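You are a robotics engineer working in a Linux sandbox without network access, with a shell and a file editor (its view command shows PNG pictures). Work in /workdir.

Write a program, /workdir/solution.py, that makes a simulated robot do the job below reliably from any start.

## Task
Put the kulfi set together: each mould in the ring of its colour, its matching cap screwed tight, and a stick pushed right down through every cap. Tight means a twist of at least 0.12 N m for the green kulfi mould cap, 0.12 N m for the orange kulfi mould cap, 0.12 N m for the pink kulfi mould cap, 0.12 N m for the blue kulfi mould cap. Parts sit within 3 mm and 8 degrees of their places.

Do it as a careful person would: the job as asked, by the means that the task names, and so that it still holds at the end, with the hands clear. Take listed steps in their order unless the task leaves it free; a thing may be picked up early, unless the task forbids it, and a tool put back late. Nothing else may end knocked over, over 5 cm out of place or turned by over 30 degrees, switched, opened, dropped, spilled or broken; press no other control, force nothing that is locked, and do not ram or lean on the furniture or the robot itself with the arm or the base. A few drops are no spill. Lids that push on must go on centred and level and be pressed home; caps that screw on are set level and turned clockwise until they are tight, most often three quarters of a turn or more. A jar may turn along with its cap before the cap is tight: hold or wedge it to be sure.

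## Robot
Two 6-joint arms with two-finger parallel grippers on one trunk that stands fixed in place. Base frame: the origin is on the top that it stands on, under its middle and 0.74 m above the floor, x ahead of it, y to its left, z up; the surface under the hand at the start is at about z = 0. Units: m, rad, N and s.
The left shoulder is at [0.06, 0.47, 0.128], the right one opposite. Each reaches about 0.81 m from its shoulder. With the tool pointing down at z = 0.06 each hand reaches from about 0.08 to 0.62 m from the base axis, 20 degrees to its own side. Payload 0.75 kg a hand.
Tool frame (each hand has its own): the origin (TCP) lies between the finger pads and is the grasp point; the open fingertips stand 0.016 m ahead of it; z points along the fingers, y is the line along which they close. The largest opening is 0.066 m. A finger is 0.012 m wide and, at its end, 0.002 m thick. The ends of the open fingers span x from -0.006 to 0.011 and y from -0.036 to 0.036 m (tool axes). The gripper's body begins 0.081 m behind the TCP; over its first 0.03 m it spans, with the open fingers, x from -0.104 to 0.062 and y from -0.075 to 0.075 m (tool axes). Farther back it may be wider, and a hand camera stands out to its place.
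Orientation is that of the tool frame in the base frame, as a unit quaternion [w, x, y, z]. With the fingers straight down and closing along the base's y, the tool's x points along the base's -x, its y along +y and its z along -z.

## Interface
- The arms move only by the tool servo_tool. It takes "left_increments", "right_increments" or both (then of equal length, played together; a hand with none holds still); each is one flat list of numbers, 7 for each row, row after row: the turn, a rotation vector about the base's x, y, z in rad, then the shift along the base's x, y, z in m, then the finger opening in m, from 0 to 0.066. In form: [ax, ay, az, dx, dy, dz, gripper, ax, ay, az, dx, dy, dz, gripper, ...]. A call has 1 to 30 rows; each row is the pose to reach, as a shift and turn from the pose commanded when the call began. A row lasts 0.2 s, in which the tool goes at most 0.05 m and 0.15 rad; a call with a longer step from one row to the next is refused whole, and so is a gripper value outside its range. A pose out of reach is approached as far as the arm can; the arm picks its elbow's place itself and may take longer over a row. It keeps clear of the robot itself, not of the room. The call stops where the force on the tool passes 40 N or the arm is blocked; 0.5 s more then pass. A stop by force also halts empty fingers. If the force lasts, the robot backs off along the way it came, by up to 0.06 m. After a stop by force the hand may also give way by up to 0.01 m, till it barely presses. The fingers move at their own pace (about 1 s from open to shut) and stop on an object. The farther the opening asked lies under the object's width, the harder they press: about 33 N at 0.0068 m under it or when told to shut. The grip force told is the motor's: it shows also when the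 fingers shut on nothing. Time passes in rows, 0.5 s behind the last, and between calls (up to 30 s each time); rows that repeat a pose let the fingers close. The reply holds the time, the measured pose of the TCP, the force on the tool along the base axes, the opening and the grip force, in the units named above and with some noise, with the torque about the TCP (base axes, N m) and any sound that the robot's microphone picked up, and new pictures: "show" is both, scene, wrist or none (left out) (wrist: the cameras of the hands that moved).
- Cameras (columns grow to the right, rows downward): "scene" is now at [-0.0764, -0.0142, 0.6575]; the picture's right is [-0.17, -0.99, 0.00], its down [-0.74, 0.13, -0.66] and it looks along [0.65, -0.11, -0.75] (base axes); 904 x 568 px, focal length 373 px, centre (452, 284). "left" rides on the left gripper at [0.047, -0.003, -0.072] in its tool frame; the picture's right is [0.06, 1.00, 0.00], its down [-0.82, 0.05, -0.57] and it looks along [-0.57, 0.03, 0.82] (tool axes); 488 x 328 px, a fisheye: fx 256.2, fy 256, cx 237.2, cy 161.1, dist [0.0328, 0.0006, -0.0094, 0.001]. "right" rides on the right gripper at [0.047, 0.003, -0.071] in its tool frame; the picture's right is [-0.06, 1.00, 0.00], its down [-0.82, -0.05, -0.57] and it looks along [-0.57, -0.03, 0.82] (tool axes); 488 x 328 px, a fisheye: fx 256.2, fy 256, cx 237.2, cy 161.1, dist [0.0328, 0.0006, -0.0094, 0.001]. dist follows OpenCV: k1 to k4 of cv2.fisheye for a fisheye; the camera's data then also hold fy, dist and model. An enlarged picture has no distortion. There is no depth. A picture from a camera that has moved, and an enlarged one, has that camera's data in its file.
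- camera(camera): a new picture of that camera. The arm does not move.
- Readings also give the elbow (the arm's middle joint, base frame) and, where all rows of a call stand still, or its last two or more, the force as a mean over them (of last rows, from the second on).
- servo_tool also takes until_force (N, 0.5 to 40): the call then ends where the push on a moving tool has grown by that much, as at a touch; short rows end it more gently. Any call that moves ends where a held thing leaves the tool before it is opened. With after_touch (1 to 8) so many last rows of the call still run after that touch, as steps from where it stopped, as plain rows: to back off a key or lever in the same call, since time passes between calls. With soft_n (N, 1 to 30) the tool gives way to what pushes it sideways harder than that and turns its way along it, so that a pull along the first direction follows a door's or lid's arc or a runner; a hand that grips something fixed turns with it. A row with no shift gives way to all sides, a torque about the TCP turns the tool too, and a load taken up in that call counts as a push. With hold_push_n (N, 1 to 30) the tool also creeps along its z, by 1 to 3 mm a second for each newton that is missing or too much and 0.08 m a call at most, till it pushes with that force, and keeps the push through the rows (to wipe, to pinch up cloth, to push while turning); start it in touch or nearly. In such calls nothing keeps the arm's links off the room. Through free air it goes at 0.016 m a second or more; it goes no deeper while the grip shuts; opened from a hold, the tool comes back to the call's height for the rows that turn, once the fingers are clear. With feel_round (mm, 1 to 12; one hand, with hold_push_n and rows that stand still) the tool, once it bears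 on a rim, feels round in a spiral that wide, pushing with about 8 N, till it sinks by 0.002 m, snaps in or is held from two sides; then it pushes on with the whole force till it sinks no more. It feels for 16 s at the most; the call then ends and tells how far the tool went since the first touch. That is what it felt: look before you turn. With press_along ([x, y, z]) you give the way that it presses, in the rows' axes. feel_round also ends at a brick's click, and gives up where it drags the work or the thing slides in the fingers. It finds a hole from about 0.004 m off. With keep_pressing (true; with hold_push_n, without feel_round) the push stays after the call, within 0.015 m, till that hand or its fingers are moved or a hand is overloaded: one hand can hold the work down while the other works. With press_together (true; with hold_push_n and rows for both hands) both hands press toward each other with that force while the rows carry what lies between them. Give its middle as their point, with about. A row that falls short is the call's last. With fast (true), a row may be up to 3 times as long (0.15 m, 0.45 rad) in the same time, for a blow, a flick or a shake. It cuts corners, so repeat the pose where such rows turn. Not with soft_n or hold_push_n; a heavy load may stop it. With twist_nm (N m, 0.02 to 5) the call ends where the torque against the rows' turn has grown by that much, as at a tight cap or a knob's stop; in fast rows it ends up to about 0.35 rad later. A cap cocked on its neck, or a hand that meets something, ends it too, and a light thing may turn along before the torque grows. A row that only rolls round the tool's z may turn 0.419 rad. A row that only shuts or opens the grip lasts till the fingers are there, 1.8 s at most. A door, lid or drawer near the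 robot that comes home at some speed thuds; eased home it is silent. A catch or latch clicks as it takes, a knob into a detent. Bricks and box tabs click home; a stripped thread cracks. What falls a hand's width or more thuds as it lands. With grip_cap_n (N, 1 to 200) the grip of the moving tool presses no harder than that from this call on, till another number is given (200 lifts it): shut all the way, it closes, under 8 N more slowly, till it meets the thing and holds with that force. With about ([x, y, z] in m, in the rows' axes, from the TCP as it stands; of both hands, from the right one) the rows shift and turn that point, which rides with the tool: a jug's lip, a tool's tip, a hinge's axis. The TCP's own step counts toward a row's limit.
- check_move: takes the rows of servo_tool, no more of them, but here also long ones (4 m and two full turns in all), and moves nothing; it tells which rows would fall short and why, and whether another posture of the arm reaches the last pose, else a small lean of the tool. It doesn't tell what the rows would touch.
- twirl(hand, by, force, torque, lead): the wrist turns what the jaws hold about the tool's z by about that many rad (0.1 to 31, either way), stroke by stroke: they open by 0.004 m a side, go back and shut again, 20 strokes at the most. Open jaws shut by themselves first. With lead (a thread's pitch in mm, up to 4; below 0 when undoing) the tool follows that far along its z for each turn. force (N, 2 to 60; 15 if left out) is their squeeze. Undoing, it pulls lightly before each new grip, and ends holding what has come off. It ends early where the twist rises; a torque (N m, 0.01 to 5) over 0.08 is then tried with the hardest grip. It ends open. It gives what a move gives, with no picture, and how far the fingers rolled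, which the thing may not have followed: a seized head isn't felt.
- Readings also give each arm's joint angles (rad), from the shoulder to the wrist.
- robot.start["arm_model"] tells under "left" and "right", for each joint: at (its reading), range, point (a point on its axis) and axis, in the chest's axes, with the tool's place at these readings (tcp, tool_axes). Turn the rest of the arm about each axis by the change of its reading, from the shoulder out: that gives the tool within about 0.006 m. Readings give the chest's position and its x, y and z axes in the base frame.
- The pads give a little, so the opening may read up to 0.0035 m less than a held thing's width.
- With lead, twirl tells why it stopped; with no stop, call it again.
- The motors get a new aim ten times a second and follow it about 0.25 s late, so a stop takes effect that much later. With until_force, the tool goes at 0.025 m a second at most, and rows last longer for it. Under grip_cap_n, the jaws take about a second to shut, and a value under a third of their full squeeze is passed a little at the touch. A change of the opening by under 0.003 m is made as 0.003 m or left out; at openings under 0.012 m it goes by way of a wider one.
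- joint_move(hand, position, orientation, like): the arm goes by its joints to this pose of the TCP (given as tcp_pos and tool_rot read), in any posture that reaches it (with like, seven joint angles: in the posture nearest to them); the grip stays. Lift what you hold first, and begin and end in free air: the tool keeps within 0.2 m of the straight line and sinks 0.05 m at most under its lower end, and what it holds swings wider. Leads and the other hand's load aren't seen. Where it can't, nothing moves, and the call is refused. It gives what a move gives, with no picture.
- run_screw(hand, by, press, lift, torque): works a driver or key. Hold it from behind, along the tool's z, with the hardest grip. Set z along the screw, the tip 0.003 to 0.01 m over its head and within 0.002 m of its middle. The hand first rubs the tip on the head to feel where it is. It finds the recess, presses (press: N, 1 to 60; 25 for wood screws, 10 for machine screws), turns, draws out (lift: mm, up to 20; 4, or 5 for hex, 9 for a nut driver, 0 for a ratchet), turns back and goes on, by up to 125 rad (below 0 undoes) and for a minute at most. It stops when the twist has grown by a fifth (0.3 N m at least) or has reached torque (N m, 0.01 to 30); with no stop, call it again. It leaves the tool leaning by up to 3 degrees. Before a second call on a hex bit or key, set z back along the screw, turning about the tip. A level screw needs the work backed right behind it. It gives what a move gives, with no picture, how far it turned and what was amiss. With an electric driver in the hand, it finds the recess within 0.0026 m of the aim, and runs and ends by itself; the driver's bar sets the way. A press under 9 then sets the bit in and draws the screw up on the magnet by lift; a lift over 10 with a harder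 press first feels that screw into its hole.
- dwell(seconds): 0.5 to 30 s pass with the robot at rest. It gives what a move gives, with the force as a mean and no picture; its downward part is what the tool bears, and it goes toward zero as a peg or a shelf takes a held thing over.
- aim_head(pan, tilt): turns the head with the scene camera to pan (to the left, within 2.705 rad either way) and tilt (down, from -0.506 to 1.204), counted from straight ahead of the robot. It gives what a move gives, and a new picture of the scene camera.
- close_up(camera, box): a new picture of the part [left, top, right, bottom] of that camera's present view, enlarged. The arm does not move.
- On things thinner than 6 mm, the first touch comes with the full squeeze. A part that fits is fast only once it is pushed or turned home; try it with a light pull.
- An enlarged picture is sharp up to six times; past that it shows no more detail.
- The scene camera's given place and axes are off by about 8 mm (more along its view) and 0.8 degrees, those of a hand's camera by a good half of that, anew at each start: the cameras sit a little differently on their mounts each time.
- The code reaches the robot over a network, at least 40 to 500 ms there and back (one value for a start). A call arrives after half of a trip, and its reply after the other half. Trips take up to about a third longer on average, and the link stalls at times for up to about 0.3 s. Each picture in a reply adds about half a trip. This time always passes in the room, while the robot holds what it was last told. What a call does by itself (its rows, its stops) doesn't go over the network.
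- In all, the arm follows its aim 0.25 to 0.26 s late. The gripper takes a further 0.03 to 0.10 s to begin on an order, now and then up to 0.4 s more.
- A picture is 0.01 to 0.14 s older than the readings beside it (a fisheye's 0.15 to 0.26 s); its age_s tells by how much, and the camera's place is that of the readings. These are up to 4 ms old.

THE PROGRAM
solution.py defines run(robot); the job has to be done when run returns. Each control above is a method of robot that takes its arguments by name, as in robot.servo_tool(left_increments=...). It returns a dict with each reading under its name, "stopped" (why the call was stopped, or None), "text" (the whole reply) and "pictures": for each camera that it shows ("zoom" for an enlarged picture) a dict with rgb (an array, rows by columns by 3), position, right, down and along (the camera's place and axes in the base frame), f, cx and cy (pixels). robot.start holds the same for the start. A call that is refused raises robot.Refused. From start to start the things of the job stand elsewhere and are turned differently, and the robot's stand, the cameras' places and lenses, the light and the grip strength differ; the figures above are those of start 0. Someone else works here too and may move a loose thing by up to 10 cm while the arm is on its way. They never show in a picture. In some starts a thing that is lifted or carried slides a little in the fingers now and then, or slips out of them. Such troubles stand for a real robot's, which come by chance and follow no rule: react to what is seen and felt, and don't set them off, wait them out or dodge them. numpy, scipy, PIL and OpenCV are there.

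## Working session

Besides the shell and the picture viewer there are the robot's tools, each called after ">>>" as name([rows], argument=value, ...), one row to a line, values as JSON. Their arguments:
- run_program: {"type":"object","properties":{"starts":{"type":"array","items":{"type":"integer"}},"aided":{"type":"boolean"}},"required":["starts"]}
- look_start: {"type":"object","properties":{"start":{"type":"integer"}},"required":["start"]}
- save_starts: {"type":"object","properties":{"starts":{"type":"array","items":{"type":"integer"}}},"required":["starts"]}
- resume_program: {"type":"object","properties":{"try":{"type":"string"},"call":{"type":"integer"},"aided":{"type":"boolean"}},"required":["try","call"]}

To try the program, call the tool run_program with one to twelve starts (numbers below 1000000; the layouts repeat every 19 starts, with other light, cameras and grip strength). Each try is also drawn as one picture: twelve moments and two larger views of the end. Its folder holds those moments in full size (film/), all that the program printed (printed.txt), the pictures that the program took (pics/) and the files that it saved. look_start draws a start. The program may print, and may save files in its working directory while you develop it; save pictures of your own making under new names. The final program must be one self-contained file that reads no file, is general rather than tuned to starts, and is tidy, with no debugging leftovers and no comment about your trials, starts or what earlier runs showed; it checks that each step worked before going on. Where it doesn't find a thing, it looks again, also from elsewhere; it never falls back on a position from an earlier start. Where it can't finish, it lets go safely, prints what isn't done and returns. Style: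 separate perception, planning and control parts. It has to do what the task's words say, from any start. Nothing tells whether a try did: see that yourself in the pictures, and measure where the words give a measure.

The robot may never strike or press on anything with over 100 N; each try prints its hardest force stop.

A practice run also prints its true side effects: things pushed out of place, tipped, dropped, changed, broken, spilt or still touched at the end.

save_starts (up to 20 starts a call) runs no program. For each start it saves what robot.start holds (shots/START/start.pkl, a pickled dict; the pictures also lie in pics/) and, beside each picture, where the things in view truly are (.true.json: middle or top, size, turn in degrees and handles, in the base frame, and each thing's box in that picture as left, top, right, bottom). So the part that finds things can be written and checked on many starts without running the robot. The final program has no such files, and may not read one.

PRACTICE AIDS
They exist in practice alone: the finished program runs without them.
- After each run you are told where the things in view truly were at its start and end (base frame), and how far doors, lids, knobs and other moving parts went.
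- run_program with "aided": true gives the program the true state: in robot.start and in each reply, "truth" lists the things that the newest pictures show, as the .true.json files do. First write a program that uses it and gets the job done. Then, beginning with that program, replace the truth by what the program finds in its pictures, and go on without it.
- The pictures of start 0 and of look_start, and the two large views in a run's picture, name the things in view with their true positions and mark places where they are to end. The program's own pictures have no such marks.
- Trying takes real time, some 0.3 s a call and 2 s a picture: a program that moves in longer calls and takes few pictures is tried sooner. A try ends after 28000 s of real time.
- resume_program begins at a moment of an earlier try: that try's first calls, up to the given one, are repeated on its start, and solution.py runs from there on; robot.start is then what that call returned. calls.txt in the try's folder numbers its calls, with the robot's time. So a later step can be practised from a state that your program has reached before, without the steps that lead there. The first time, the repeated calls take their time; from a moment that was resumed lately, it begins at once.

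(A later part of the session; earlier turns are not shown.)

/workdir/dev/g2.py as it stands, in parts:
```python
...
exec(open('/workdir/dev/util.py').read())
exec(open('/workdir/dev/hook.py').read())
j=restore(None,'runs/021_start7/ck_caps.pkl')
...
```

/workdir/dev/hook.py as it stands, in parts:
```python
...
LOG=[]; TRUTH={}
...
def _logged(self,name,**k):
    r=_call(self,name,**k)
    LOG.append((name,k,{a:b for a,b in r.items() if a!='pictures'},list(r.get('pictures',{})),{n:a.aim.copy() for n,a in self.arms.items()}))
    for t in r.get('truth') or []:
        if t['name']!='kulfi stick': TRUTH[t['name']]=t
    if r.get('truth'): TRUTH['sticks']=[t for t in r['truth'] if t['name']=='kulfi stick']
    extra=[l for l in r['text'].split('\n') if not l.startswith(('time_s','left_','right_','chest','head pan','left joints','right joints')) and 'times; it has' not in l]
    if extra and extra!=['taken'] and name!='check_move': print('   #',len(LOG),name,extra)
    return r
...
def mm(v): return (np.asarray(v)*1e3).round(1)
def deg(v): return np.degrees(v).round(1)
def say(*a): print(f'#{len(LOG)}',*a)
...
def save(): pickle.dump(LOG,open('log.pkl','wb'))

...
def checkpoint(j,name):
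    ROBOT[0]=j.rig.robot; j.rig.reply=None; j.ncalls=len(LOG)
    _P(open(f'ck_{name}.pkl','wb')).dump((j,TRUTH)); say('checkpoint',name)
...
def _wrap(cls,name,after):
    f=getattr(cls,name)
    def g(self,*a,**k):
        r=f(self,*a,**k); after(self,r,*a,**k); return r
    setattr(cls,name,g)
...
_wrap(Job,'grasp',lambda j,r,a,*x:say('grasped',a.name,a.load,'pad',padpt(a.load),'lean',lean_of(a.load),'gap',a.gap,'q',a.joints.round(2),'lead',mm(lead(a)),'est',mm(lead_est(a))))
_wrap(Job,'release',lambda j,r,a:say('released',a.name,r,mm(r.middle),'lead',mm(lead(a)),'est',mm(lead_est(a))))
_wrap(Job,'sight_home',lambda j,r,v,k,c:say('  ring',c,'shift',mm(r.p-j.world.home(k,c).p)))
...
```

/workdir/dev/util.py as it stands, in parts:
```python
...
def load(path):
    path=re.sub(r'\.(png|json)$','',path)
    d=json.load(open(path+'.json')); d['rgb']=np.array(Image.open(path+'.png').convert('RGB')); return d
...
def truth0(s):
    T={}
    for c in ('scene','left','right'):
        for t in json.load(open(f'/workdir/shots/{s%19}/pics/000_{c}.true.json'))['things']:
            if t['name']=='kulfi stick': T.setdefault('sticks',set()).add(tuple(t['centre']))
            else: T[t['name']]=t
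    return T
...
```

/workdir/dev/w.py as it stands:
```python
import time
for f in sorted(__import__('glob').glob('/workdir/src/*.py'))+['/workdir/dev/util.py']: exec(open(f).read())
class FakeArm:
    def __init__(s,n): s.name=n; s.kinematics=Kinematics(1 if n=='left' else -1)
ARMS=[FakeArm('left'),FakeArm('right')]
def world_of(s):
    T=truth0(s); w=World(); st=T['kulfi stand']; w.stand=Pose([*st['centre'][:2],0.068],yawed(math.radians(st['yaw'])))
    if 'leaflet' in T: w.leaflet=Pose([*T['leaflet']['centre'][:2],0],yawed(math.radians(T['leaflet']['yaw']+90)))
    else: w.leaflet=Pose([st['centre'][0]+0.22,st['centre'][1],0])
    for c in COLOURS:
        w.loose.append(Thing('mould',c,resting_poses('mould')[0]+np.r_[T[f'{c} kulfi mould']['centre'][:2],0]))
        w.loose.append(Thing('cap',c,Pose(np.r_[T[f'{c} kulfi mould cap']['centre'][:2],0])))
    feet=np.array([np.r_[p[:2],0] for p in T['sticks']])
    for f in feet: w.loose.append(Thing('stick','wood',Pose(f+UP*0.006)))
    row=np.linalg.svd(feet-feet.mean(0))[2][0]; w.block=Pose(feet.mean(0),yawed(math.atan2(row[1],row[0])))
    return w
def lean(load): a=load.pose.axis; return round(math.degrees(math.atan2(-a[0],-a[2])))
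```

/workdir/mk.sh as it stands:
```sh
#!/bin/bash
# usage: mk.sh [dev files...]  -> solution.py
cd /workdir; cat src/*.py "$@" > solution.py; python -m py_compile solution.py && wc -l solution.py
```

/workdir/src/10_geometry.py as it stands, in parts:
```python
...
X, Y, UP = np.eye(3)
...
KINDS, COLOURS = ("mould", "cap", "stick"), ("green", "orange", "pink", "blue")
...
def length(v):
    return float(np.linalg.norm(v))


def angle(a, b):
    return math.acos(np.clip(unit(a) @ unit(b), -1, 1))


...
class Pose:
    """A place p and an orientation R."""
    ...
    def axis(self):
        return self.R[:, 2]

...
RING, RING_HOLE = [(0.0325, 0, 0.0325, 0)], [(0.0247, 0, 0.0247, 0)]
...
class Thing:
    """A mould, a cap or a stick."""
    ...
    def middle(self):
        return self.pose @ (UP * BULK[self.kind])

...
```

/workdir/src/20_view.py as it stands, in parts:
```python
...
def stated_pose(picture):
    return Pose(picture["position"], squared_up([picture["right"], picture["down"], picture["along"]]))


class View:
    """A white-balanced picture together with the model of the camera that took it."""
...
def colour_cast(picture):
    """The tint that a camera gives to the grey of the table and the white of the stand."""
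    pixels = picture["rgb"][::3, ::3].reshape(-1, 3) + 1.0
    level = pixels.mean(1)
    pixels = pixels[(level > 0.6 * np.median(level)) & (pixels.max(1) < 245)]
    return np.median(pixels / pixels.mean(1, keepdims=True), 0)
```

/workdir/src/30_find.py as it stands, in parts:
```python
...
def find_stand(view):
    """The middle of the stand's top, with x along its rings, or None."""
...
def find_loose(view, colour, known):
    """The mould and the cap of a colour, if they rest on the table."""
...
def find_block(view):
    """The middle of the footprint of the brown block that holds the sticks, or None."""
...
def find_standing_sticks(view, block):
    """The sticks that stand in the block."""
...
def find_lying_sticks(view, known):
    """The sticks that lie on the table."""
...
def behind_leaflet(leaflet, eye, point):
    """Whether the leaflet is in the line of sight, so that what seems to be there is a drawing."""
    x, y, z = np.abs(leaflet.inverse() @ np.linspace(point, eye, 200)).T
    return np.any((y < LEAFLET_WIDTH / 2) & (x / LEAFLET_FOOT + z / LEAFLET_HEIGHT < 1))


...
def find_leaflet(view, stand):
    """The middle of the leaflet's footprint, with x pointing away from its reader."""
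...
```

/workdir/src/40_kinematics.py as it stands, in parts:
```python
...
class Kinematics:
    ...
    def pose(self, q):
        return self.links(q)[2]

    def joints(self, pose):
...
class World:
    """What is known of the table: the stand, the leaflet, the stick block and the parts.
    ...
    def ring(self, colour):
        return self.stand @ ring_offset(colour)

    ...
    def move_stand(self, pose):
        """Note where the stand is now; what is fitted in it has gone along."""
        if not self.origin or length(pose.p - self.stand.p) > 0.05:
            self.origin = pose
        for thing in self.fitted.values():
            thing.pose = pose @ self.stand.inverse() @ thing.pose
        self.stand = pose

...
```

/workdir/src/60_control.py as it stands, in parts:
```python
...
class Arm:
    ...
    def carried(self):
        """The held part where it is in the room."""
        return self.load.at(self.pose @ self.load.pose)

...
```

```bash
cd /workdir && cat > dev/g4.py <<'E'
exec(open('/workdir/dev/w.py').read())
for s in map(int,sys.argv[1:]):
    t0=time.time()
    p=load(f'/workdir/shots/{s}/pics/000_scene'); v=View(p,stated_pose(p),colour_cast(p)); T=truth0(s)
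    st=find_stand(v); w=World(); 
    if not st: print(s,'no stand'); continue
    w.move_stand(st); off=st.p[:2]-T['kulfi stand']['centre'][:2]
    lf=find_leaflet(v,st); bl=find_block(v)
    known=[Thing("ring", colour, Pose(w.ring(colour)), RING) for colour in COLOURS]
    found=find_standing_sticks(v,bl) if bl else []
    ns=len(found)
    found+=find_lying_sticks(v,known+found)
    found+=[t for c in COLOURS for t in find_loose(v,c,known)]
    out=[]
    for t in found:
        if lf and behind_leaflet(lf,v.pose.p,t.middle): out.append('('+str(t)+' leaflet)'); continue
        if t.kind=='stick': e=min(length(t.middle[:2]-off-np.array(c[:2])) for c in T['sticks'])
        else:
            n=f'{t.colour} kulfi mould'+(' cap' if t.kind=='cap' else ''); e=length(t.middle[:2]-off-T[n]['centre'][:2])
        out.append(f"{t.colour[0]}{t.kind[0]}{'L' if t.lying else ('^' if t.pose.axis[2]>0 else 'v')}{e*1e3:.0f}")
    B=T.get('stick block')
    print(s,'leaf',lf and ((lf.p[:2]-off-T['leaflet']['centre'][:2])*1e3).round(0) if 'leaflet' in T else '?','block',bl and B and (((bl.p[:2]-off-B['centre'][:2])*1e3).round(0), round((math.degrees(math.atan2(bl.R[1,0],bl.R[0,0]))-B['yaw']+90)%180-90)),*out,round(time.time()-t0,1))
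E
(python dev/g4.py 0 1 2 3 4 5 6 7 8 9 > /tmp/a.txt &  python dev/g4.py 10 11 12 13 14 15 16 17 18 > /tmp/b.txt; wait); cat /tmp/a.txt /tmp/b.txt
```

```text
0 leaf [3. 3.] block (array([-4., -0.]), 1) ws^8 ws^6 ws^6 ws^7 gmv5 gc^5 omv9 oc^4 pmv12 pc^2 bc^10 5.1
1 leaf [ 7. -5.] block (array([ 1., -2.]), 1) ws^3 ws^2 ws^2 ws^2 gmv6 gc^2 omv2 oc^6 pmv4 pc^5 bmv7 bc^3 5.4
2 leaf ? block None ws^3 ws^4 ws^4 ws^4 gmv1 gc^2 omv2 oc^3 pmv2 pc^2 bmv2 bc^1 5.1
3 leaf [7. 3.] block (array([-1., -2.]), 1) ws^3 ws^4 ws^3 ws^3 gc^4 omv6 oc^6 pmv8 pc^4 bc^10 4.1
4 leaf [-8. -0.] block (array([-3., -2.]), 1) ws^5 ws^5 ws^6 ws^5 gmv3 gc^5 oc^3 omv5 pmv8 pc^2 bmv2 bc^7 5.2
5 leaf ? block None ws^5 ws^5 ws^4 ws^5 gmv6 gc^1 omv3 oc^9 pmv2 pc^6 bmv8 bc^1 5.6
6 leaf [19. -5.] block (array([3., 1.]), 0) ws^4 ws^3 ws^4 ws^3 gmv8 gc^4 omv7 oc^6 pmv7 pc^3 bmv9 bc^6 5.2
7 leaf [ 7. -9.] block (array([1., 1.]), 0) ws^5 ws^6 ws^4 ws^4 gmv3 gc^4 omv4 oc^1 pmv4 pc^1 bmv7 bc^4 4.6
8 leaf [126. 333.] block (array([3., 1.]), 0) ws^3 ws^4 ws^3 ws^3 gmv1 gc^6 omv7 oc^1 pmv8 pc^2 bc^8 4.6
9 leaf [ 6. -9.] block (array([ 5., -3.]), -1) ws^8 ws^6 ws^7 ws^6 gmv7 gc^6 oc^10 omv6 pmv6 pc^3 bmv8 bc^7 5.8
10 leaf [ 2. -4.] block (array([-2.,  1.]), -1) ws^4 ws^4 ws^4 ws^4 gmv2 gc^1 omv1 oc^3 pmv1 pc^2 bmv2 bc^1 5.3
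11 leaf [17.  1.] block (array([1., 0.]), -1) ws^6 ws^1 ws^1 ws^1 gmv3 gc^3 omv4 oc^2 pmv4 pc^2 bmv4 bc^3 5.3
12 leaf ? block None ws^1 ws^2 ws^1 ws^2 gmv4 gc^2 omv3 oc^4 pmv2 pc^4 bmv5 bc^2 5.6
13 leaf [4. 4.] block (array([0., 2.]), -1) ws^7 ws^2 ws^2 ws^1 gmv2 gc^3 omv2 pmv3 pc^3 bc^4 4.4
14 leaf [14.  1.] block (array([2., 1.]), -1) ws^1 ws^2 ws^2 ws^2 gmv1 gc^5 oc^4 omv4 pmv5 pc^1 bmv2 bc^6 4.3
15 leaf [101. -29.] block (array([-4.,  3.]), 0) ws^7 ws^5 ws^4 ws^5 gmv11 gc^2 oc^13 omv4 pmv5 pc^8 bmv10 bc^0 4.2
16 leaf [2. 2.] block (array([-4.,  3.]), -1) ws^7 ws^5 ws^5 ws^6 gmv9 gc^1 omv3 oc^13 pmv3 pc^8 bmv11 bc^1 4.7
17 leaf [ 3. -1.] block (array([-3.,  2.]), 0) ws^6 ws^5 ws^7 ws^5 gmv3 gc^1 omv2 oc^4 pmv3 pc^3 bmL16 bc^2 4.8
18 leaf [17.  3.] block (array([10., -2.]), 0) ws^10 ws^11 ws^10 ws^11 gmv20 gc^8 omv14 oc^19 pmv15 pc^11 bmv27 bc^10 5.5
```

```bash
cd /workdir && python - <<'E'
p='dev/hook.py'; s=open(p).read()
s=s[:s.index("_wrap(Job,'release'")]
s+='''_wrap(Job,'release',lambda j,r,a:say('released',a.name))
_wrap(Job,'sight_ring',lambda j,r,v,c:say('  ring',c,'shift',mm(r)))
_fo=find_opening
def find_opening(view,guess,radius,within=0.004):
    r=_fo(view,guess,radius,within); say('  opening',None if r is None else (mm(r),mm(r-guess))); return r
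_fm=find_misfit
def find_misfit(view,thing):
    r=_fm(view,thing); say('  misfit',thing,r and (mm(r[0]),deg(r[1]))); return r
def st(a): return f"z {a.pose.p[2]*1e3:.1f} xy {mm(a.pose.p[:2])} q6 {a.joints[5]:.2f} F {a.force} T {a.torque} gap {a.gap}"
def _pre(cls,name,before):
    f=getattr(cls,name)
    def g(self,*a,**k):
        before(self,*a,**k); return f(self,*a,**k)
    setattr(cls,name,g)
_wrap(Arm,'trim',lambda a,r,*x:say('  trim',mm(r)))
_wrap(Arm,'press',lambda a,r,f:f and say('  press',f,st(a)))
_wrap(Arm,'sink',lambda a,r,f:say('  sink',mm(f),st(a),'tip',mm(a.carried.pose.p) if a.load else ''))
_wrap(Job,'twist_cap',lambda j,r,a,c,*x:say('twisted',c,x,r,st(a)))
_wrap(Job,'thread_stick',lambda j,r,a,*x:say('threaded',mm(r),'tip',mm(a.carried.pose.p),st(a)))
_pre(Job,'release',lambda j,a:say('releasing',a.load,mm(a.carried.pose.p),'tilt',deg(angle(a.carried.pose.axis,UP)),st(a)))
def _do_pre(j,k,c):
    if len(j.world.done)%4==0 or len(j.world.done)>8 or True: checkpoint(j,str(len(LOG)))
    say('==== DO',k,c,'t',j.rig.time if hasattr(j.rig,'time') else '')
_pre(Job,'do',_do_pre)
def _sp(j,r,*x):
    w=j.world; say('parts',[(str(t),'L' if t.lying else ('^' if t.pose.axis[2]>0 else 'v'),mm(t.middle[:2]).round().tolist()) for t in w.loose],'done',len(w.done),'fitted',len(w.fitted),'leaflet',w.leaflet and mm(w.leaflet.p),'block',w.block and mm(w.block.p))
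    if 'leaflet' in TRUTH: say('  true leaflet',TRUTH['leaflet']['centre'])
_wrap(Job,'search_parts',_sp)
_wrap(Job,'track_stand',lambda j,r:say('  stand',mm(j.world.stand.p),deg(math.atan2(j.world.stand.R[1,0],j.world.stand.R[0,0]))))
_wrap(Job,'calibrate',lambda j,r:say('calibrated',*[(a.name,deg(a.offsets),mm(a.mount.p)) for a in j.arms],mm(j.rig.scene_mount.p)))
_pre(Job,'drag_stand',lambda j,c,p:say('DRAG',c,mm(p)))
_pre(Job,'hand_over',lambda j,*x:say('handover'))
_pre(Job,'put_down',lambda j,a,r:say('put_down',mm(r.p)))
_pre(Job,'let_go',lambda j,a:say('LET GO',a.load))
_pre(Job,'withdraw',lambda j:say('withdraw'))
_run=run
def run(robot):
    try: _run(robot)
    finally: save()
'''
s=s.replace("    LOG.append((name,k","    self.time=r.get('time_s',getattr(self,'time',0))\n    LOG.append((name,k")
open(p,'w').write(s)
E
./mk.sh dev/hook.py
```

```text
2037 solution.py
```

>>> run_program(starts=[7], aided=true)

```text
start 7: the program ran to its end; ended at 5804 s after 3646 calls; force stops 0; side effects: none; picture: runs/025_start7/film.png
truly, at the start (base frame, m): kulfi stand middle [0.349, -0.055, 0.034], turned -91.0 degrees; green kulfi mould middle [0.428, -0.276, 0.051], turned -106.0 degrees; kulfi stick middle [0.216, -0.045, 0.079], turned -84.0 degrees; orange kulfi mould middle [0.461, 0.208, 0.051], turned -76.0 degrees; kulfi stick middle [0.22, -0.081, 0.079], turned -84.0 degrees; pink kulfi mould middle [0.428, 0.334, 0.051], turned -90.0 degrees; kulfi stick middle [0.223, -0.117, 0.079], turned -84.0 degrees; blue kulfi mould middle [0.543, -0.329, 0.051], turned -52.0 degrees; kulfi stick middle [0.227, -0.152, 0.079], turned -84.0 degrees; green kulfi mould cap middle [0.373, 0.206, 0.01], turned 4.0 degrees; orange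 kulfi mould cap middle [0.305, -0.401, 0.01], turned 157.0 degrees; pink kulfi mould cap middle [0.2, -0.266, 0.01], turned 55.0 degrees; blue kulfi mould cap middle [0.251, 0.343, 0.01], turned 7.0 degrees; stick block middle [0.219, -0.097, 0.018], turned -84.0 degrees; leaflet middle [0.599, -0.051, 0.133], turned -88.0 degrees
truly, at the end (base frame, m): kulfi stand middle [0.349, -0.054, 0.034], turned -91.0 degrees; green kulfi mould middle [0.352, 0.066, 0.061], turned 74.0 degrees; kulfi stick middle [0.351, 0.065, 0.087], turned -54.0 degrees; orange kulfi mould middle [0.349, -0.013, 0.061], turned 58.0 degrees; kulfi stick middle [0.22, -0.082, 0.079], turned -84.0 degrees; pink kulfi mould middle [0.351, -0.093, 0.061], turned -88.0 degrees; kulfi stick middle [0.348, -0.173, 0.087], turned -133.0 degrees; blue kulfi mould middle [0.348, -0.173, 0.061], turned 172.0 degrees; kulfi stick middle [0.349, -0.094, 0.087], turned -94.0 degrees; green kulfi mould cap middle [0.352, 0.066, 0.111], turned -83.0 degrees; orange kulfi mould cap middle [0.349, -0.013, 0.111], turned 88.0 degrees; pink kulfi mould cap middle [0.351, -0.093, 0.111], turned -135.0 degrees; blue kulfi mould cap middle [0.348, -0.173, 0.111], turned -1.0 degrees; stick block middle [0.22, -0.099, 0.018], turned -84.0 degrees
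hand right stick pad [7.7 0.1 8.8] lean (-2.3, -0.5) gap 0.0046
#3577   see stick OK moved [-0.4 -1.  -1.9] turn 0.4 sup 0.12 share 0.96 err ([8.3, 6.5, -3.0], 'tilt', 0.6, 1)
#3577   in hand right stick pad [ 8.7  0.1 10.8] lean (-2.5, -0.1) gap 0.0046
#3577   opening (array([ 356. , -167.3,  122.1]), array([0.6, 0.8, 0. ]))
#3580   see stick OK moved [-0.  -0.1 -0.2] turn 0.1 sup 0.12 share 0.97 err ([8.5, 6.4, -2.8], 'tilt', 0.3, 1)
#3580   in hand right stick pad [ 8.8  0.1 10.8] lean (-2.5, -0.1) gap 0.0046
#3580   opening (array([ 355.8, -167.1,  122.1]), array([0.4, 1. , 0. ]))
#3583   trim 1.0
#3584   sink 22.3 z 245.6 xy [ 367.7 -155.3] q6 -0.05 F [0.9 0.9 1.2] T [-0.03  0.05  0.04] gap 0.0046 tip [ 357.4 -166.7  111. ]
#3584 threaded [ 355.8 -167.1  122.1] tip [ 357.4 -166.7  111. ] z 245.6 xy [ 367.7 -155.3] q6 -0.05 F [0.9 0.9 1.2] T [-0.03  0.05  0.04] gap 0.0046
#3588   sink 10.6 z 146.2 xy [ 363.  -159.6] q6 -0.04 F [-2.8 -1.6  7.8] T [0.03 0.08 0.02] gap 0.0046 tip [ 355.8 -167.4   11.1]
#3589 releasing stick [ 355.7 -167.6   10.9] tilt 0.7 z 146.0 xy [ 363.1 -159.6] q6 -0.04 F [0.7 1.4 3.5] T [-0.03  0.15  0.03] gap 0.0046
#3591 released right
#3594   stand [357.6 -49.7  68.2] -90.9
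#3594   see stick OK moved [-2.9  2.3 -2.6] turn 4.6 sup 0.06 share 0.89 err ([4.9, 5.6, -4.2], 'tilt', 4.6, 2)
#3594   misfit stick (array([-2.9,  2.3, -2.6]), np.float64(4.6))
#3594 withdraw
#3596   stand [357.7 -49.7  68.2] -90.9
#3596   see stick OK moved [-2.9  2.3 -2.6] turn 4.5 sup 0.06 share 0.89 err ([4.9, 5.6, -4.3], 'tilt', 4.5, 2)
#3596   misfit stick (array([-2.9,  2.3, -2.6]), np.float64(4.5))
#3596   see pink cap OK moved [ 2.8  0.5 -3.3] turn 3.2 sup 0.08 share 1.00 err ([8.7, 3.9, -3.0], 'tilt', 3.2, 0)
#3596   misfit pink cap (array([ 2.8,  0.5, -3.3]), np.float64(3.2))
#3596   see stick OK moved [-3.8  0.7 -3. ] turn 5.9 sup 0.06 share 0.96 err ([4.2, 5.0, -4.4], 'tilt', 5.9, 1)
#3596   misfit stick (array([-3.8,  0.7, -3. ]), np.float64(5.9))
#3645 parts [('stick', '^', [226.0, -77.0])] done 3 fitted 10 leaflet [612. -48.   0.] block [228.9 -93.5   0. ]
#3645   true leaflet [0.599, -0.051, 0.133]
#3645 withdraw
Not done: the mould at the green ring
Not done: the mould at the orange ring
Not done: the mould at the pink ring
Not done: the mould at the blue ring
Not done: the cap at the green ring
Not done: the cap at the orange ring
Not done: the cap at the blue ring
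Not done: the stick at the green ring
Not done: the stick at the orange ring
```

```bash
cd /workdir; grep -E "====|Setback|misfit|parts|twisted|DRAG|LET GO|calibrated|threaded" runs/025_start7/printed.txt | cut -c1-200 | head -150
```

```text
#9 parts [('stick', '^', [235.0, -147.0]), ('stick', '^', [232.0, -112.0]), ('stick', '^', [225.0, -40.0]), ('stick', '^', [229.0, -76.0]), ('green mould', 'v', [442.0, -273.0]), ('green cap', '^', [3
#54 calibrated ('left', array([ 1. , -0. ,  0.3,  0.1, -0.4,  1. ]), array([ 43.3, -10. , -63.5])) ('right', array([-1.5, -0.7,  0.4,  4.9, -2.6, -3.2]), array([ 43.2,   0.1, -59.8])) [ 2.1 -1.5 -2.4]
#57 parts [('stick', '^', [234.0, -147.0]), ('stick', '^', [225.0, -76.0]), ('stick', '^', [222.0, -40.0]), ('stick', '^', [229.0, -113.0]), ('green mould', 'v', [438.0, -273.0]), ('green cap', '^', [
#57 ==== DO mould green t 104.3
#104   misfit green mould (array([ 4.4,  1.4, -2.1]), np.float64(3.5))
Setback: the green mould is not seen to be home
#155 parts [('stick', '^', [232.0, -148.0]), ('stick', '^', [225.0, -76.0]), ('stick', '^', [222.0, -41.0]), ('stick', '^', [229.0, -113.0]), ('green cap', '^', [384.0, 212.0]), ('orange mould', 'v', 
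#155 ==== DO mould green t 281.0
#157   misfit green mould (array([ 4.5,  1.3, -2.2]), np.float64(3.6))
Setback: the green mould is not seen to be home
#208 parts [('stick', '^', [222.0, -40.0]), ('stick', '^', [233.0, -147.0]), ('stick', '^', [226.0, -76.0]), ('stick', '^', [230.0, -113.0]), ('green cap', '^', [384.0, 212.0]), ('orange mould', 'v', 
#208 ==== DO mould green t 372.1
#210   misfit green mould (array([ 4.5,  1.4, -2.2]), np.float64(3.4))
Setback: the green mould is not seen to be home
#261 parts [('stick', '^', [228.0, -112.0]), ('stick', '^', [222.0, -41.0]), ('stick', '^', [233.0, -148.0]), ('stick', '^', [222.0, -76.0]), ('green cap', '^', [384.0, 212.0]), ('orange mould', 'v', 
#261 ==== DO mould green t 462.6
#263   misfit green mould (array([ 4.2,  1.3, -1.5]), np.float64(4.1))
#263 ==== DO mould orange t 464.2
#308   misfit orange mould (array([ 2.1, -2.1, -2.3]), np.float64(2.3))
#308 ==== DO mould pink t 546.9
#355   misfit pink mould (array([ 4.4, -0.9, -4.7]), np.float64(1.0))
Setback: the pink mould is not seen to be home
#357   misfit green mould (array([ 4.4,  1.3, -1.7]), np.float64(4.1))
#357   misfit orange mould (array([ 2.3, -2.1, -2.6]), np.float64(2.2))
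#406 parts [('stick', '^', [221.0, -41.0]), ('stick', '^', [234.0, -147.0]), ('stick', '^', [225.0, -76.0]), ('stick', '^', [228.0, -112.0]), ('green cap', '^', [384.0, 212.0]), ('orange cap', '^', [3
#406 ==== DO mould pink t 713.1
#408   misfit pink mould (array([ 4.6, -1. , -4.9]), np.float64(1.1))
Setback: the pink mould is not seen to be home
#410   misfit green mould (array([ 4.9,  1.5, -2.9]), np.float64(3.1))
#410   misfit orange mould (array([ 2.3, -2.1, -2.3]), np.float64(2.7))
#459 parts [('stick', '^', [226.0, -76.0]), ('stick', '^', [233.0, -148.0]), ('stick', '^', [221.0, -40.0]), ('stick', '^', [230.0, -113.0]), ('green cap', '^', [384.0, 212.0]), ('orange cap', '^', [3
#459 ==== DO mould green t 797.8
#461   misfit green mould (array([ 4.4,  1.3, -1.9]), np.float64(3.7))
#461 ==== DO mould pink t 799.5
#462   misfit pink mould (array([ 4.3, -1. , -4.5]), np.float64(1.1))
Setback: the pink mould is not seen to be home
#464   misfit green mould (array([ 4.6,  1.4, -2.4]), np.float64(3.5))
#464   misfit orange mould (array([ 2.7, -2.1, -3.2]), np.float64(2.0))
#513 parts [('stick', '^', [229.0, -113.0]), ('stick', '^', [233.0, -148.0]), ('stick', '^', [225.0, -76.0]), ('stick', '^', [222.0, -41.0]), ('green cap', '^', [384.0, 212.0]), ('orange cap', '^', [3
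#513 ==== DO mould green t 881.6
#515   misfit green mould (array([ 4.7,  1.4, -2.4]), np.float64(3.7))
Setback: the green mould is not seen to be home
#517   misfit orange mould (array([ 2.2, -2.1, -2.5]), np.float64(2.2))
#566 parts [('stick', '^', [220.0, -40.0]), ('stick', '^', [226.0, -76.0]), ('stick', '^', [228.0, -112.0]), ('stick', '^', [233.0, -147.0]), ('green cap', '^', [384.0, 212.0]), ('orange cap', '^', [3
#566 ==== DO mould pink t 963.8
#568   misfit pink mould (array([ 4.4, -0.9, -4.6]), np.float64(1.1))
Setback: the pink mould is not seen to be home
#570   misfit orange mould (array([ 2.6, -2.1, -2.9]), np.float64(2.4))
#619 parts [('stick', '^', [229.0, -113.0]), ('stick', '^', [233.0, -148.0]), ('stick', '^', [225.0, -76.0]), ('stick', '^', [222.0, -41.0]), ('green cap', '^', [384.0, 212.0]), ('orange cap', '^', [3
#619 ==== DO mould pink t 1046.4
#621   misfit pink mould (array([ 4.5, -0.9, -4.8]), np.float64(1.0))
Setback: the pink mould is not seen to be home
#623   misfit orange mould (array([ 2.8, -2. , -3.1]), np.float64(2.3))
#672 parts [('stick', '^', [221.0, -40.0]), ('stick', '^', [226.0, -76.0]), ('stick', '^', [234.0, -148.0]), ('stick', '^', [229.0, -113.0]), ('green cap', '^', [384.0, 212.0]), ('orange cap', '^', [3
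#672 ==== DO mould pink t 1128.8
#674   misfit pink mould (array([ 4.5, -1. , -4.7]), np.float64(1.0))
Setback: the pink mould is not seen to be home
#676   misfit orange mould (array([ 2.2, -2.1, -2.3]), np.float64(2.5))
#725 parts [('stick', '^', [221.0, -40.0]), ('stick', '^', [224.0, -76.0]), ('stick', '^', [232.0, -148.0]), ('stick', '^', [228.0, -112.0]), ('green cap', '^', [384.0, 212.0]), ('orange cap', '^', [3
#725 ==== DO mould blue t 1210.5
#796   misfit blue mould (array([ 4.9, -1.8, -3.5]), np.float64(3.2))
Setback: the blue mould is not seen to be home
#798   misfit orange mould (array([ 2.6, -2.1, -3.2]), np.float64(2.0))
#847 parts [('stick', '^', [229.0, -112.0]), ('stick', '^', [234.0, -148.0]), ('stick', '^', [225.0, -76.0]), ('stick', '^', [222.0, -40.0]), ('green cap', '^', [384.0, 212.0]), ('orange cap', '^', [3
#847 ==== DO mould blue t 1426.8
#849   misfit blue mould (array([ 4.2, -1.6, -2.3]), np.float64(4.0))
Setback: the blue mould is not seen to be home
#851   misfit orange mould (array([ 2.7, -2.1, -3.2]), np.float64(2.0))
#900 parts [('stick', '^', [221.0, -41.0]), ('stick', '^', [232.0, -147.0]), ('stick', '^', [226.0, -76.0]), ('stick', '^', [230.0, -111.0]), ('green cap', '^', [384.0, 212.0]), ('orange cap', '^', [3
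#900 ==== DO mould blue t 1509.7
#902   misfit blue mould (array([ 4.3, -1.6, -2.2]), np.float64(4.4))
Setback: the blue mould is not seen to be home
#904   misfit orange mould (array([ 2.2, -2.1, -2.3]), np.float64(2.7))
#953 parts [('stick', '^', [221.0, -41.0]), ('stick', '^', [226.0, -76.0]), ('stick', '^', [228.0, -112.0]), ('stick', '^', [234.0, -148.0]), ('green cap', '^', [384.0, 212.0]), ('orange cap', '^', [3
#953 ==== DO mould blue t 1594.0
#955   misfit blue mould (array([ 4.8, -1.8, -3.1]), np.float64(3.7))
Setback: the blue mould is not seen to be home
#957   misfit orange mould (array([ 2.4, -2.1, -2.6]), np.float64(2.5))
#1006 parts [('stick', '^', [230.0, -113.0]), ('stick', '^', [225.0, -76.0]), ('stick', '^', [233.0, -148.0]), ('stick', '^', [222.0, -40.0]), ('green cap', '^', [384.0, 212.0]), ('orange cap', '^', [
#1006 ==== DO mould blue t 1677.9
#1008   misfit blue mould (array([ 4.7, -1.8, -2.9]), np.float64(3.9))
Setback: the blue mould is not seen to be home
#1010   misfit orange mould (array([ 2.5, -2.1, -2.9]), np.float64(2.1))
#1059 parts [('stick', '^', [233.0, -148.0]), ('stick', '^', [226.0, -76.0]), ('stick', '^', [228.0, -114.0]), ('stick', '^', [222.0, -41.0]), ('green cap', '^', [384.0, 212.0]), ('orange cap', '^', [
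#1059 ==== DO mould blue t 1761.3
#1061   misfit blue mould (array([ 4.5, -1.7, -2.5]), np.float64(4.2))
Setback: the blue mould is not seen to be home
#1063   misfit orange mould (array([ 2.6, -2.1, -3.2]), np.float64(1.9))
#1112 parts [('stick', '^', [220.0, -40.0]), ('stick', '^', [226.0, -76.0]), ('stick', '^', [229.0, -113.0]), ('stick', '^', [233.0, -148.0]), ('green cap', '^', [384.0, 212.0]), ('orange cap', '^', [
#1112 ==== DO cap green t 1843.5
#1146 twisted green cap (14,) False z 132.5 xy [360.6  70.7] q6 2.79 F [-2.7  3.1  2.7] T [0.03 0.03 0.02] gap 0.0361
#1158 twisted green cap (32,) False z 130.5 xy [372.4  73.2] q6 2.78 F [-0.3  0.8  4.2] T [-0.02  0.1  -0.12] gap 0.0361
#1172 twisted green cap (32, 0.16) True z 130.7 xy [361.7  70.7] q6 -2.51 F [ 0.3 -1.3  2.5] T [ 0.07 -0.02 -0.09] gap 0.0361
#1178   misfit green cap (array([ 3.4,  1.7, -6. ]), np.float64(3.7))
Setback: the green cap is not seen to be home
#1180   misfit orange mould (array([ 2.5, -2.1, -2.9]), np.float64(2.3))
#1229 parts [('stick', '^', [225.0, -76.0]), ('stick', '^', [234.0, -148.0]), ('stick', '^', [222.0, -41.0]), ('stick', '^', [229.0, -113.0]), ('orange cap', '^', [314.0, -396.0]), ('pink cap', '^', [
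#1229 ==== DO cap green t 2054.0
#1240 twisted green cap (32, 0.16) True z 130.7 xy [359.6  70. ] q6 -2.68 F [ 0.5 -1.7  2. ] T [-0.01 -0.03 -0.09] gap 0.0363
#1246   misfit green cap (array([ 4.3,  1.3, -5.8]), np.float64(3.2))
Setback: the green cap is not seen to be home
#1248   misfit orange mould (array([ 2.6, -2.1, -2.8]), np.float64(2.5))
#1297 parts [('stick', '^', [221.0, -41.0]), ('stick', '^', [232.0, -148.0]), ('stick', '^', [224.0, -76.0]), ('stick', '^', [230.0, -113.0]), ('orange cap', '^', [314.0, -396.0]), ('pink cap', '^', [
#1297 ==== DO cap green t 2161.7
#1310 twisted green cap (32, 0.16) True z 130.6 xy [360.9  68. ] q6 -2.73 F [ 1.5 -1.9  1.2] T [-0.03 -0.04 -0.07] gap 0.0363
#1316   misfit green cap (array([ 4.3,  1.3, -5.3]), np.float64(3.3))
Setback: the green cap is not seen to be home
#1318   misfit orange mould (array([ 2.7, -2.1, -3.1]), np.float64(2.4))
#1367 parts [('stick', '^', [221.0, -41.0]), ('stick', '^', [225.0, -76.0]), ('stick', '^', [233.0, -148.0]), ('stick', '^', [230.0, -113.0]), ('orange cap', '^', [314.0, -396.0]), ('pink cap', '^', [
#1367 ==== DO cap green t 2271.1
#1384 twisted green cap (32, 0.16) True z 130.7 xy [360.5  69. ] q6 -2.68 F [ 0.3 -0.6  1.7] T [ 0.03 -0.04 -0.07] gap 0.0363
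#1390   misfit green cap (array([ 4.1,  0.8, -5.1]), np.float64(3.7))
Setback: the green cap is not seen to be home
#1392   misfit orange mould (array([ 2.4, -2.1, -2.7]), np.float64(2.3))
#1441 parts [('stick', '^', [222.0, -41.0]), ('stick', '^', [226.0, -76.0]), ('stick', '^', [230.0, -113.0]), ('stick', '^', [234.0, -148.0]), ('orange cap', '^', [314.0, -396.0]), ('pink cap', '^', [
#1441 ==== DO cap green t 2383.0
#1456 twisted green cap (32, 0.16) True z 130.7 xy [360.6  67.8] q6 -2.72 F [-0.5 -1.2  2. ] T [ 0.05 -0.03 -0.06] gap 0.0361
#1462   misfit green cap (array([ 3.9,  0.7, -5.2]), np.float64(3.5))
Setback: the green cap is not seen to be home
#1464   misfit orange mould (array([ 2.4, -2. , -2.4]), np.float64(2.9))
#1513 parts [('stick', '^', [222.0, -40.0]), ('stick', '^', [233.0, -148.0]), ('stick', '^', [224.0, -76.0]), ('stick', '^', [230.0, -113.0]), ('orange cap', '^', [314.0, -396.0]), ('pink cap', '^', [
#1513 ==== DO cap green t 2492.6
#1529 twisted green cap (32, 0.16) True z 130.9 xy [360.6  69.9] q6 -2.63 F [ 1.1 -1.1  2.5] T [ 0.05 -0.06 -0.1 ] gap 0.0361
#1535   misfit green cap (array([ 4. ,  0.9, -5.7]), np.float64(3.6))
Setback: the green cap is not seen to be home
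#1537   misfit orange mould (array([ 2.8, -2.1, -3.2]), np.float64(2.1))
#1586 parts [('stick', '^', [221.0, -41.0]), ('stick', '^', [233.0, -147.0]), ('stick', '^', [226.0, -76.0]), ('stick', '^', [230.0, -113.0]), ('orange cap', '^', [314.0, -397.0]), ('pink cap', '^', [
#1586 ==== DO cap orange t 2603.4
#1628 twisted orange cap (14,) False z 134.0 xy [360.9  -7. ] q6 2.79 F [3.4 5.8 8.5] T [-0.03  0.11 -0.08] gap 0.035
#1640 twisted orange cap (32,) False z 131.9 xy [358.6  -3.6] q6 2.78 F [1.3 1.8 1.3] T [-0.01  0.06 -0.01] gap 0.035
#1650 twisted orange cap (32, 0.16) True z 131.9 xy [356.6  -6. ] q6 -2.20 F [0.1 0.4 1.8] T [ 0.1  -0.04 -0.04] gap 0.035
#1656   misfit orange cap (array([ 2.8,  0.8, -6.1]), np.float64(2.4))
Setback: the orange cap is not seen to be home
#1707 parts [('stick', '^', [222.0, -41.0]), ('stick', '^', [233.0, -148.0]), ('stick', '^', [226.0, -76.0]), ('stick', '^', [230.0, -113.0]), ('pink cap', '^', [209.0, -261.0]), ('blue cap', '^', [26
#1707 ==== DO cap orange t 2820.5
#1723 twisted orange cap (32, 0.16) True z 131.8 xy [359.5  -5.5] q6 -2.49 F [-0.5 -0.2  3.2] T [ 0.11  0.02 -0.07] gap 0.0352
#1729   misfit orange cap (array([ 3.9,  1.2, -7.1]), np.float64(2.3))
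Setback: the orange cap is not seen to be home
#1780 parts [('stick', '^', [221.0, -41.0]), ('stick', '^', [234.0, -148.0]), ('stick', '^', [224.0, -76.0]), ('stick', '^', [230.0, -111.0]), ('pink cap', '^', [209.0, -261.0]), ('blue cap', '^', [26
#1780 ==== DO cap orange t 2935.3
#1793 twisted orange cap (32, 0.16) True z 131.6 xy [359.8  -4.7] q6 -2.76 F [1.9 3.4 2.1] T [ 0.06 -0.01 -0.07] gap 0.0352
#1799   misfit orange cap (array([ 3.6,  1.1, -6.7]), np.float64(2.6))
Setback: the orange cap is not seen to be home
#1850 parts [('stick', '^', [221.0, -41.0]), ('stick', '^', [234.0, -148.0]), ('stick', '^', [224.0, -76.0]), ('stick', '^', [230.0, -111.0]), ('pink cap', '^', [209.0, -261.0]), ('blue cap', '^', [26
#1850 ==== DO cap orange t 3046.0
#1865 twisted orange cap (32, 0.16) True z 131.9 xy [358.6  -6.6] q6 -2.64 F [1.7 3.1 3.2] T [ 0.06  0.05 -0.1 ] gap 0.035
#1871   misfit orange cap (array([ 2.7,  1.3, -6. ]), np.float64(3.2))
Setback: the orange cap is not seen to be home
#1922 parts [('stick', '^', [232.0, -148.0]), ('stick', '^', [222.0, -40.0]), ('stick', '^', [224.0, -76.0]), ('stick', '^', [229.0, -113.0]), ('pink cap', '^', [209.0, -261.0]), ('blue cap', '^', [26
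#1922 ==== DO cap orange t 3158.6
```

View /workdir/runs/025_start7/film.png

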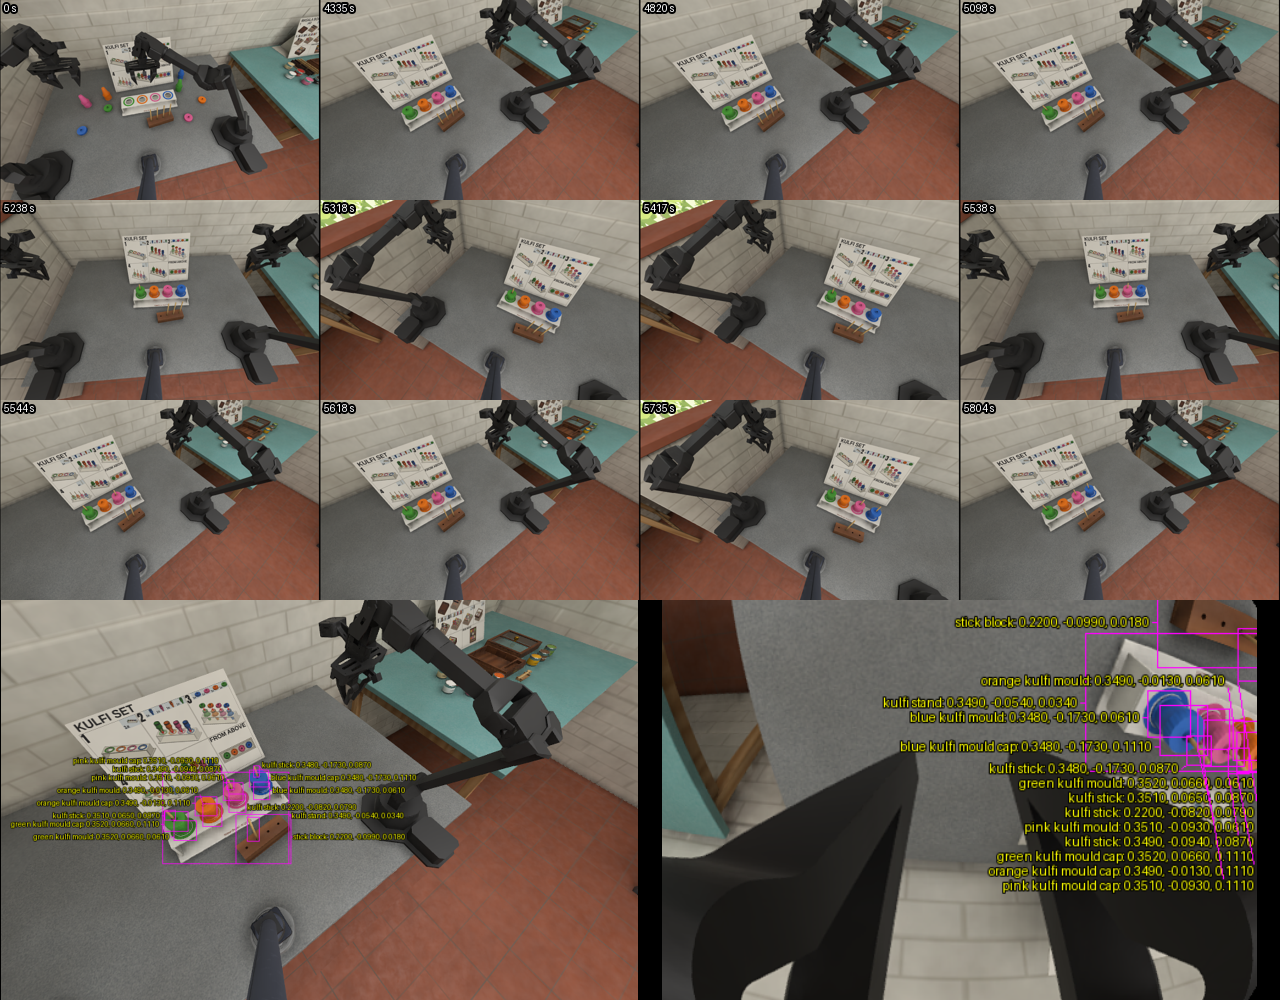

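```bash
cd /workdir; ls -la --time-style=full-iso runs/025_start7 | head -30; ls runs/025_start7/pics | wc -l; ls -la --time-style=full-iso runs/025_start7/pics | sed -n '4,8p;500,503p' ; ls -lad --time-style=full-iso runs/*; head -5 runs/025_start7/calls.txt; awk '{print $2,$3,$4}' runs/025_start7/calls.txt | head -3; du -sh runs; df -h . | tail -1
```

```text
total 158940
drwxr-xr-x  4 agent agent     4096 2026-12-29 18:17:19.027969817 +0000 .
drwxr-xr-x 30 agent agent     4096 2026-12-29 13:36:41.976725951 +0000 ..
-rw-r--r--  1 agent agent    82604 1970-01-01 00:00:00.000000000 +0000 calls.txt
-rw-r--r--  1 agent agent  2511434 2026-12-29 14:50:29.776527103 +0000 ck_1006.pkl
-rw-r--r--  1 agent agent  2511434 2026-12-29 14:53:39.416518586 +0000 ck_1059.pkl
-rw-r--r--  1 agent agent  2511434 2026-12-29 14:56:54.928509806 +0000 ck_1112.pkl
-rw-r--r--  1 agent agent  2511446 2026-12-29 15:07:38.719886898 +0000 ck_1229.pkl
-rw-r--r--  1 agent agent  2511446 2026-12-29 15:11:51.560084851 +0000 ck_1297.pkl
-rw-r--r--  1 agent agent  2511446 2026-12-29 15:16:11.926096595 +0000 ck_1367.pkl
-rw-r--r--  1 agent agent  2511446 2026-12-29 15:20:13.541253844 +0000 ck_1441.pkl
-rw-r--r--  1 agent agent  2511446 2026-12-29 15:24:40.912434989 +0000 ck_1513.pkl
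-rw-r--r--  1 agent agent  2511382 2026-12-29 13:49:41.268724603 +0000 ck_155.pkl
-rw-r--r--  1 agent agent  2511446 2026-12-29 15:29:31.741233304 +0000 ck_1586.pkl
-rw-r--r--  1 agent agent  2511458 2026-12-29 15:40:24.593097454 +0000 ck_1707.pkl
-rw-r--r--  1 agent agent  2511458 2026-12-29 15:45:12.788379667 +0000 ck_1780.pkl
-rw-r--r--  1 agent agent  2511458 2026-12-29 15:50:00.448366748 +0000 ck_1850.pkl
-rw-r--r--  1 agent agent  2511458 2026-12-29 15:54:38.654323335 +0000 ck_1922.pkl
-rw-r--r--  1 agent agent  2511458 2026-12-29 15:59:07.412342185 +0000 ck_1993.pkl
-rw-r--r--  1 agent agent  2511458 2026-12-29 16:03:50.112329489 +0000 ck_2064.pkl
-rw-r--r--  1 agent agent  2511382 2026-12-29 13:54:00.540679310 +0000 ck_208.pkl
-rw-r--r--  1 agent agent  2511482 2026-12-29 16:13:36.760303143 +0000 ck_2128.pkl
-rw-r--r--  1 agent agent  2511482 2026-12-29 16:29:04.765249782 +0000 ck_2271.pkl
-rw-r--r--  1 agent agent  2511470 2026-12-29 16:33:20.957739036 +0000 ck_2339.pkl
-rw-r--r--  1 agent agent  2511482 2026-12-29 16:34:42.772776786 +0000 ck_2357.pkl
-rw-r--r--  1 agent agent  2511456 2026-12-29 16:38:46.604235338 +0000 ck_2424.pkl
-rw-r--r--  1 agent agent  2511234 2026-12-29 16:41:40.304273772 +0000 ck_2477.pkl
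-rw-r--r--  1 agent agent  2511234 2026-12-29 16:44:41.564219397 +0000 ck_2530.pkl
-rw-r--r--  1 agent agent  2511234 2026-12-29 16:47:49.132210973 +0000 ck_2583.pkl
-rw-r--r--  1 agent agent  2511383 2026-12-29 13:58:06.196668278 +0000 ck_261.pkl
2034
-rw-r--r-- 1 agent agent    272 1970-01-01 00:00:00.000000000 +0000 000_left.json
-rw-r--r-- 1 agent agent 226611 1970-01-01 00:00:00.000000000 +0000 000_left.png
-rw-r--r-- 1 agent agent    274 1970-01-01 00:00:00.000000000 +0000 000_right.json
-rw-r--r-- 1 agent agent 263558 1970-01-01 00:00:00.000000000 +0000 000_right.png
-rw-r--r-- 1 agent agent    200 1970-01-01 00:00:00.000000000 +0000 000_scene.json
-rw-r--r-- 1 agent agent    271 1970-01-01 00:00:00.000000000 +0000 1800_left.json
-rw-r--r-- 1 agent agent 213734 1970-01-01 00:00:00.000000000 +0000 1800_left.png
-rw-r--r-- 1 agent agent    273 1970-01-01 00:00:00.000000000 +0000 1804_left.json
-rw-r--r-- 1 agent agent 224262 1970-01-01 00:00:00.000000000 +0000 1804_left.png
drwxr-xr-x 3 agent agent 4096 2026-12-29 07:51:35.757655844 +0000 runs/002_start1
drwxr-xr-x 4 agent agent 4096 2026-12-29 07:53:14.697651400 +0000 runs/003_start5
drwxr-xr-x 4 agent agent 4096 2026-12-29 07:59:00.529635870 +0000 runs/004_start5
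drwxr-xr-x 4 agent agent 4096 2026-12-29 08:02:40.745625980 +0000 runs/005_start5
drwxr-xr-x 4 agent agent 4096 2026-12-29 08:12:20.029599965 +0000 runs/006_start5
drwxr-xr-x 4 agent agent 4096 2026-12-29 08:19:50.921579716 +0000 runs/007_start5
drwxr-xr-x 4 agent agent 4096 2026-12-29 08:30:22.321551360 +0000 runs/008_start5
drwxr-xr-x 4 agent agent 4096 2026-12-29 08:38:02.433530697 +0000 runs/009_start5
drwxr-xr-x 4 agent agent 4096 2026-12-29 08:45:21.189510993 +0000 runs/010_start5
drwxr-xr-x 4 agent agent 4096 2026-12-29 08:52:23.657492021 +0000 runs/011_start5
drwxr-xr-x 4 agent agent 4096 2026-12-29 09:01:27.061467617 +0000 runs/012_start5
drwxr-xr-x 4 agent agent 4096 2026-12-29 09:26:10.105401015 +0000 runs/013_start0
drwxr-xr-x 4 agent agent 4096 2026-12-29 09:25:36.793402511 +0000 runs/013_start12
drwxr-xr-x 4 agent agent 4096 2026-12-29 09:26:32.453400011 +0000 runs/013_start15
drwxr-xr-x 4 agent agent 4096 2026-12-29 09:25:58.273401546 +0000 runs/013_start3
drwxr-xr-x 4 agent agent 4096 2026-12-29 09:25:36.389402529 +0000 runs/013_start8
drwxr-xr-x 4 agent agent 4096 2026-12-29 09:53:21.193327765 +0000 runs/014_start12
drwxr-xr-x 4 agent agent 4096 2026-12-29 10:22:33.109249088 +0000 runs/015_start7
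drwxr-xr-x 4 agent agent 4096 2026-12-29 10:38:38.505205733 +0000 runs/016_start7
drwxr-xr-x 4 agent agent 4096 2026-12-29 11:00:44.473146186 +0000 runs/017_start7
drwxr-xr-x 4 agent agent 4096 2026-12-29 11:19:07.821096635 +0000 runs/018_start7
drwxr-xr-x 4 agent agent 4096 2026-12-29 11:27:23.297074384 +0000 runs/019_start7
drwxr-xr-x 4 agent agent 4096 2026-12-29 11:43:11.009031823 +0000 runs/020_start7
drwxr-xr-x 4 agent agent 4096 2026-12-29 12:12:51.892951846 +0000 runs/021_start7
drwxr-xr-x 4 agent agent 4096 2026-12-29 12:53:51.704841379 +0000 runs/022_start7
drwxr-xr-x 4 agent agent 4096 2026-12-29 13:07:45.700803925 +0000 runs/023_start7
drwxr-xr-x 3 agent agent 4096 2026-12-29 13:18:31.640774916 +0000 runs/024_start7
drwxr-xr-x 4 agent agent 4096 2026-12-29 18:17:19.027969817 +0000 runs/025_start7
1 1.9 s servo_tool
2 4.1 s servo_tool
3 5.0 s joint_move
4 7.6 s servo_tool
5 10.3 s servo_tool
1.9 s servo_tool
4.1 s servo_tool
5.0 s joint_move
954M	runs
/dev/vda        252G  2.4G   79G   3% /
```

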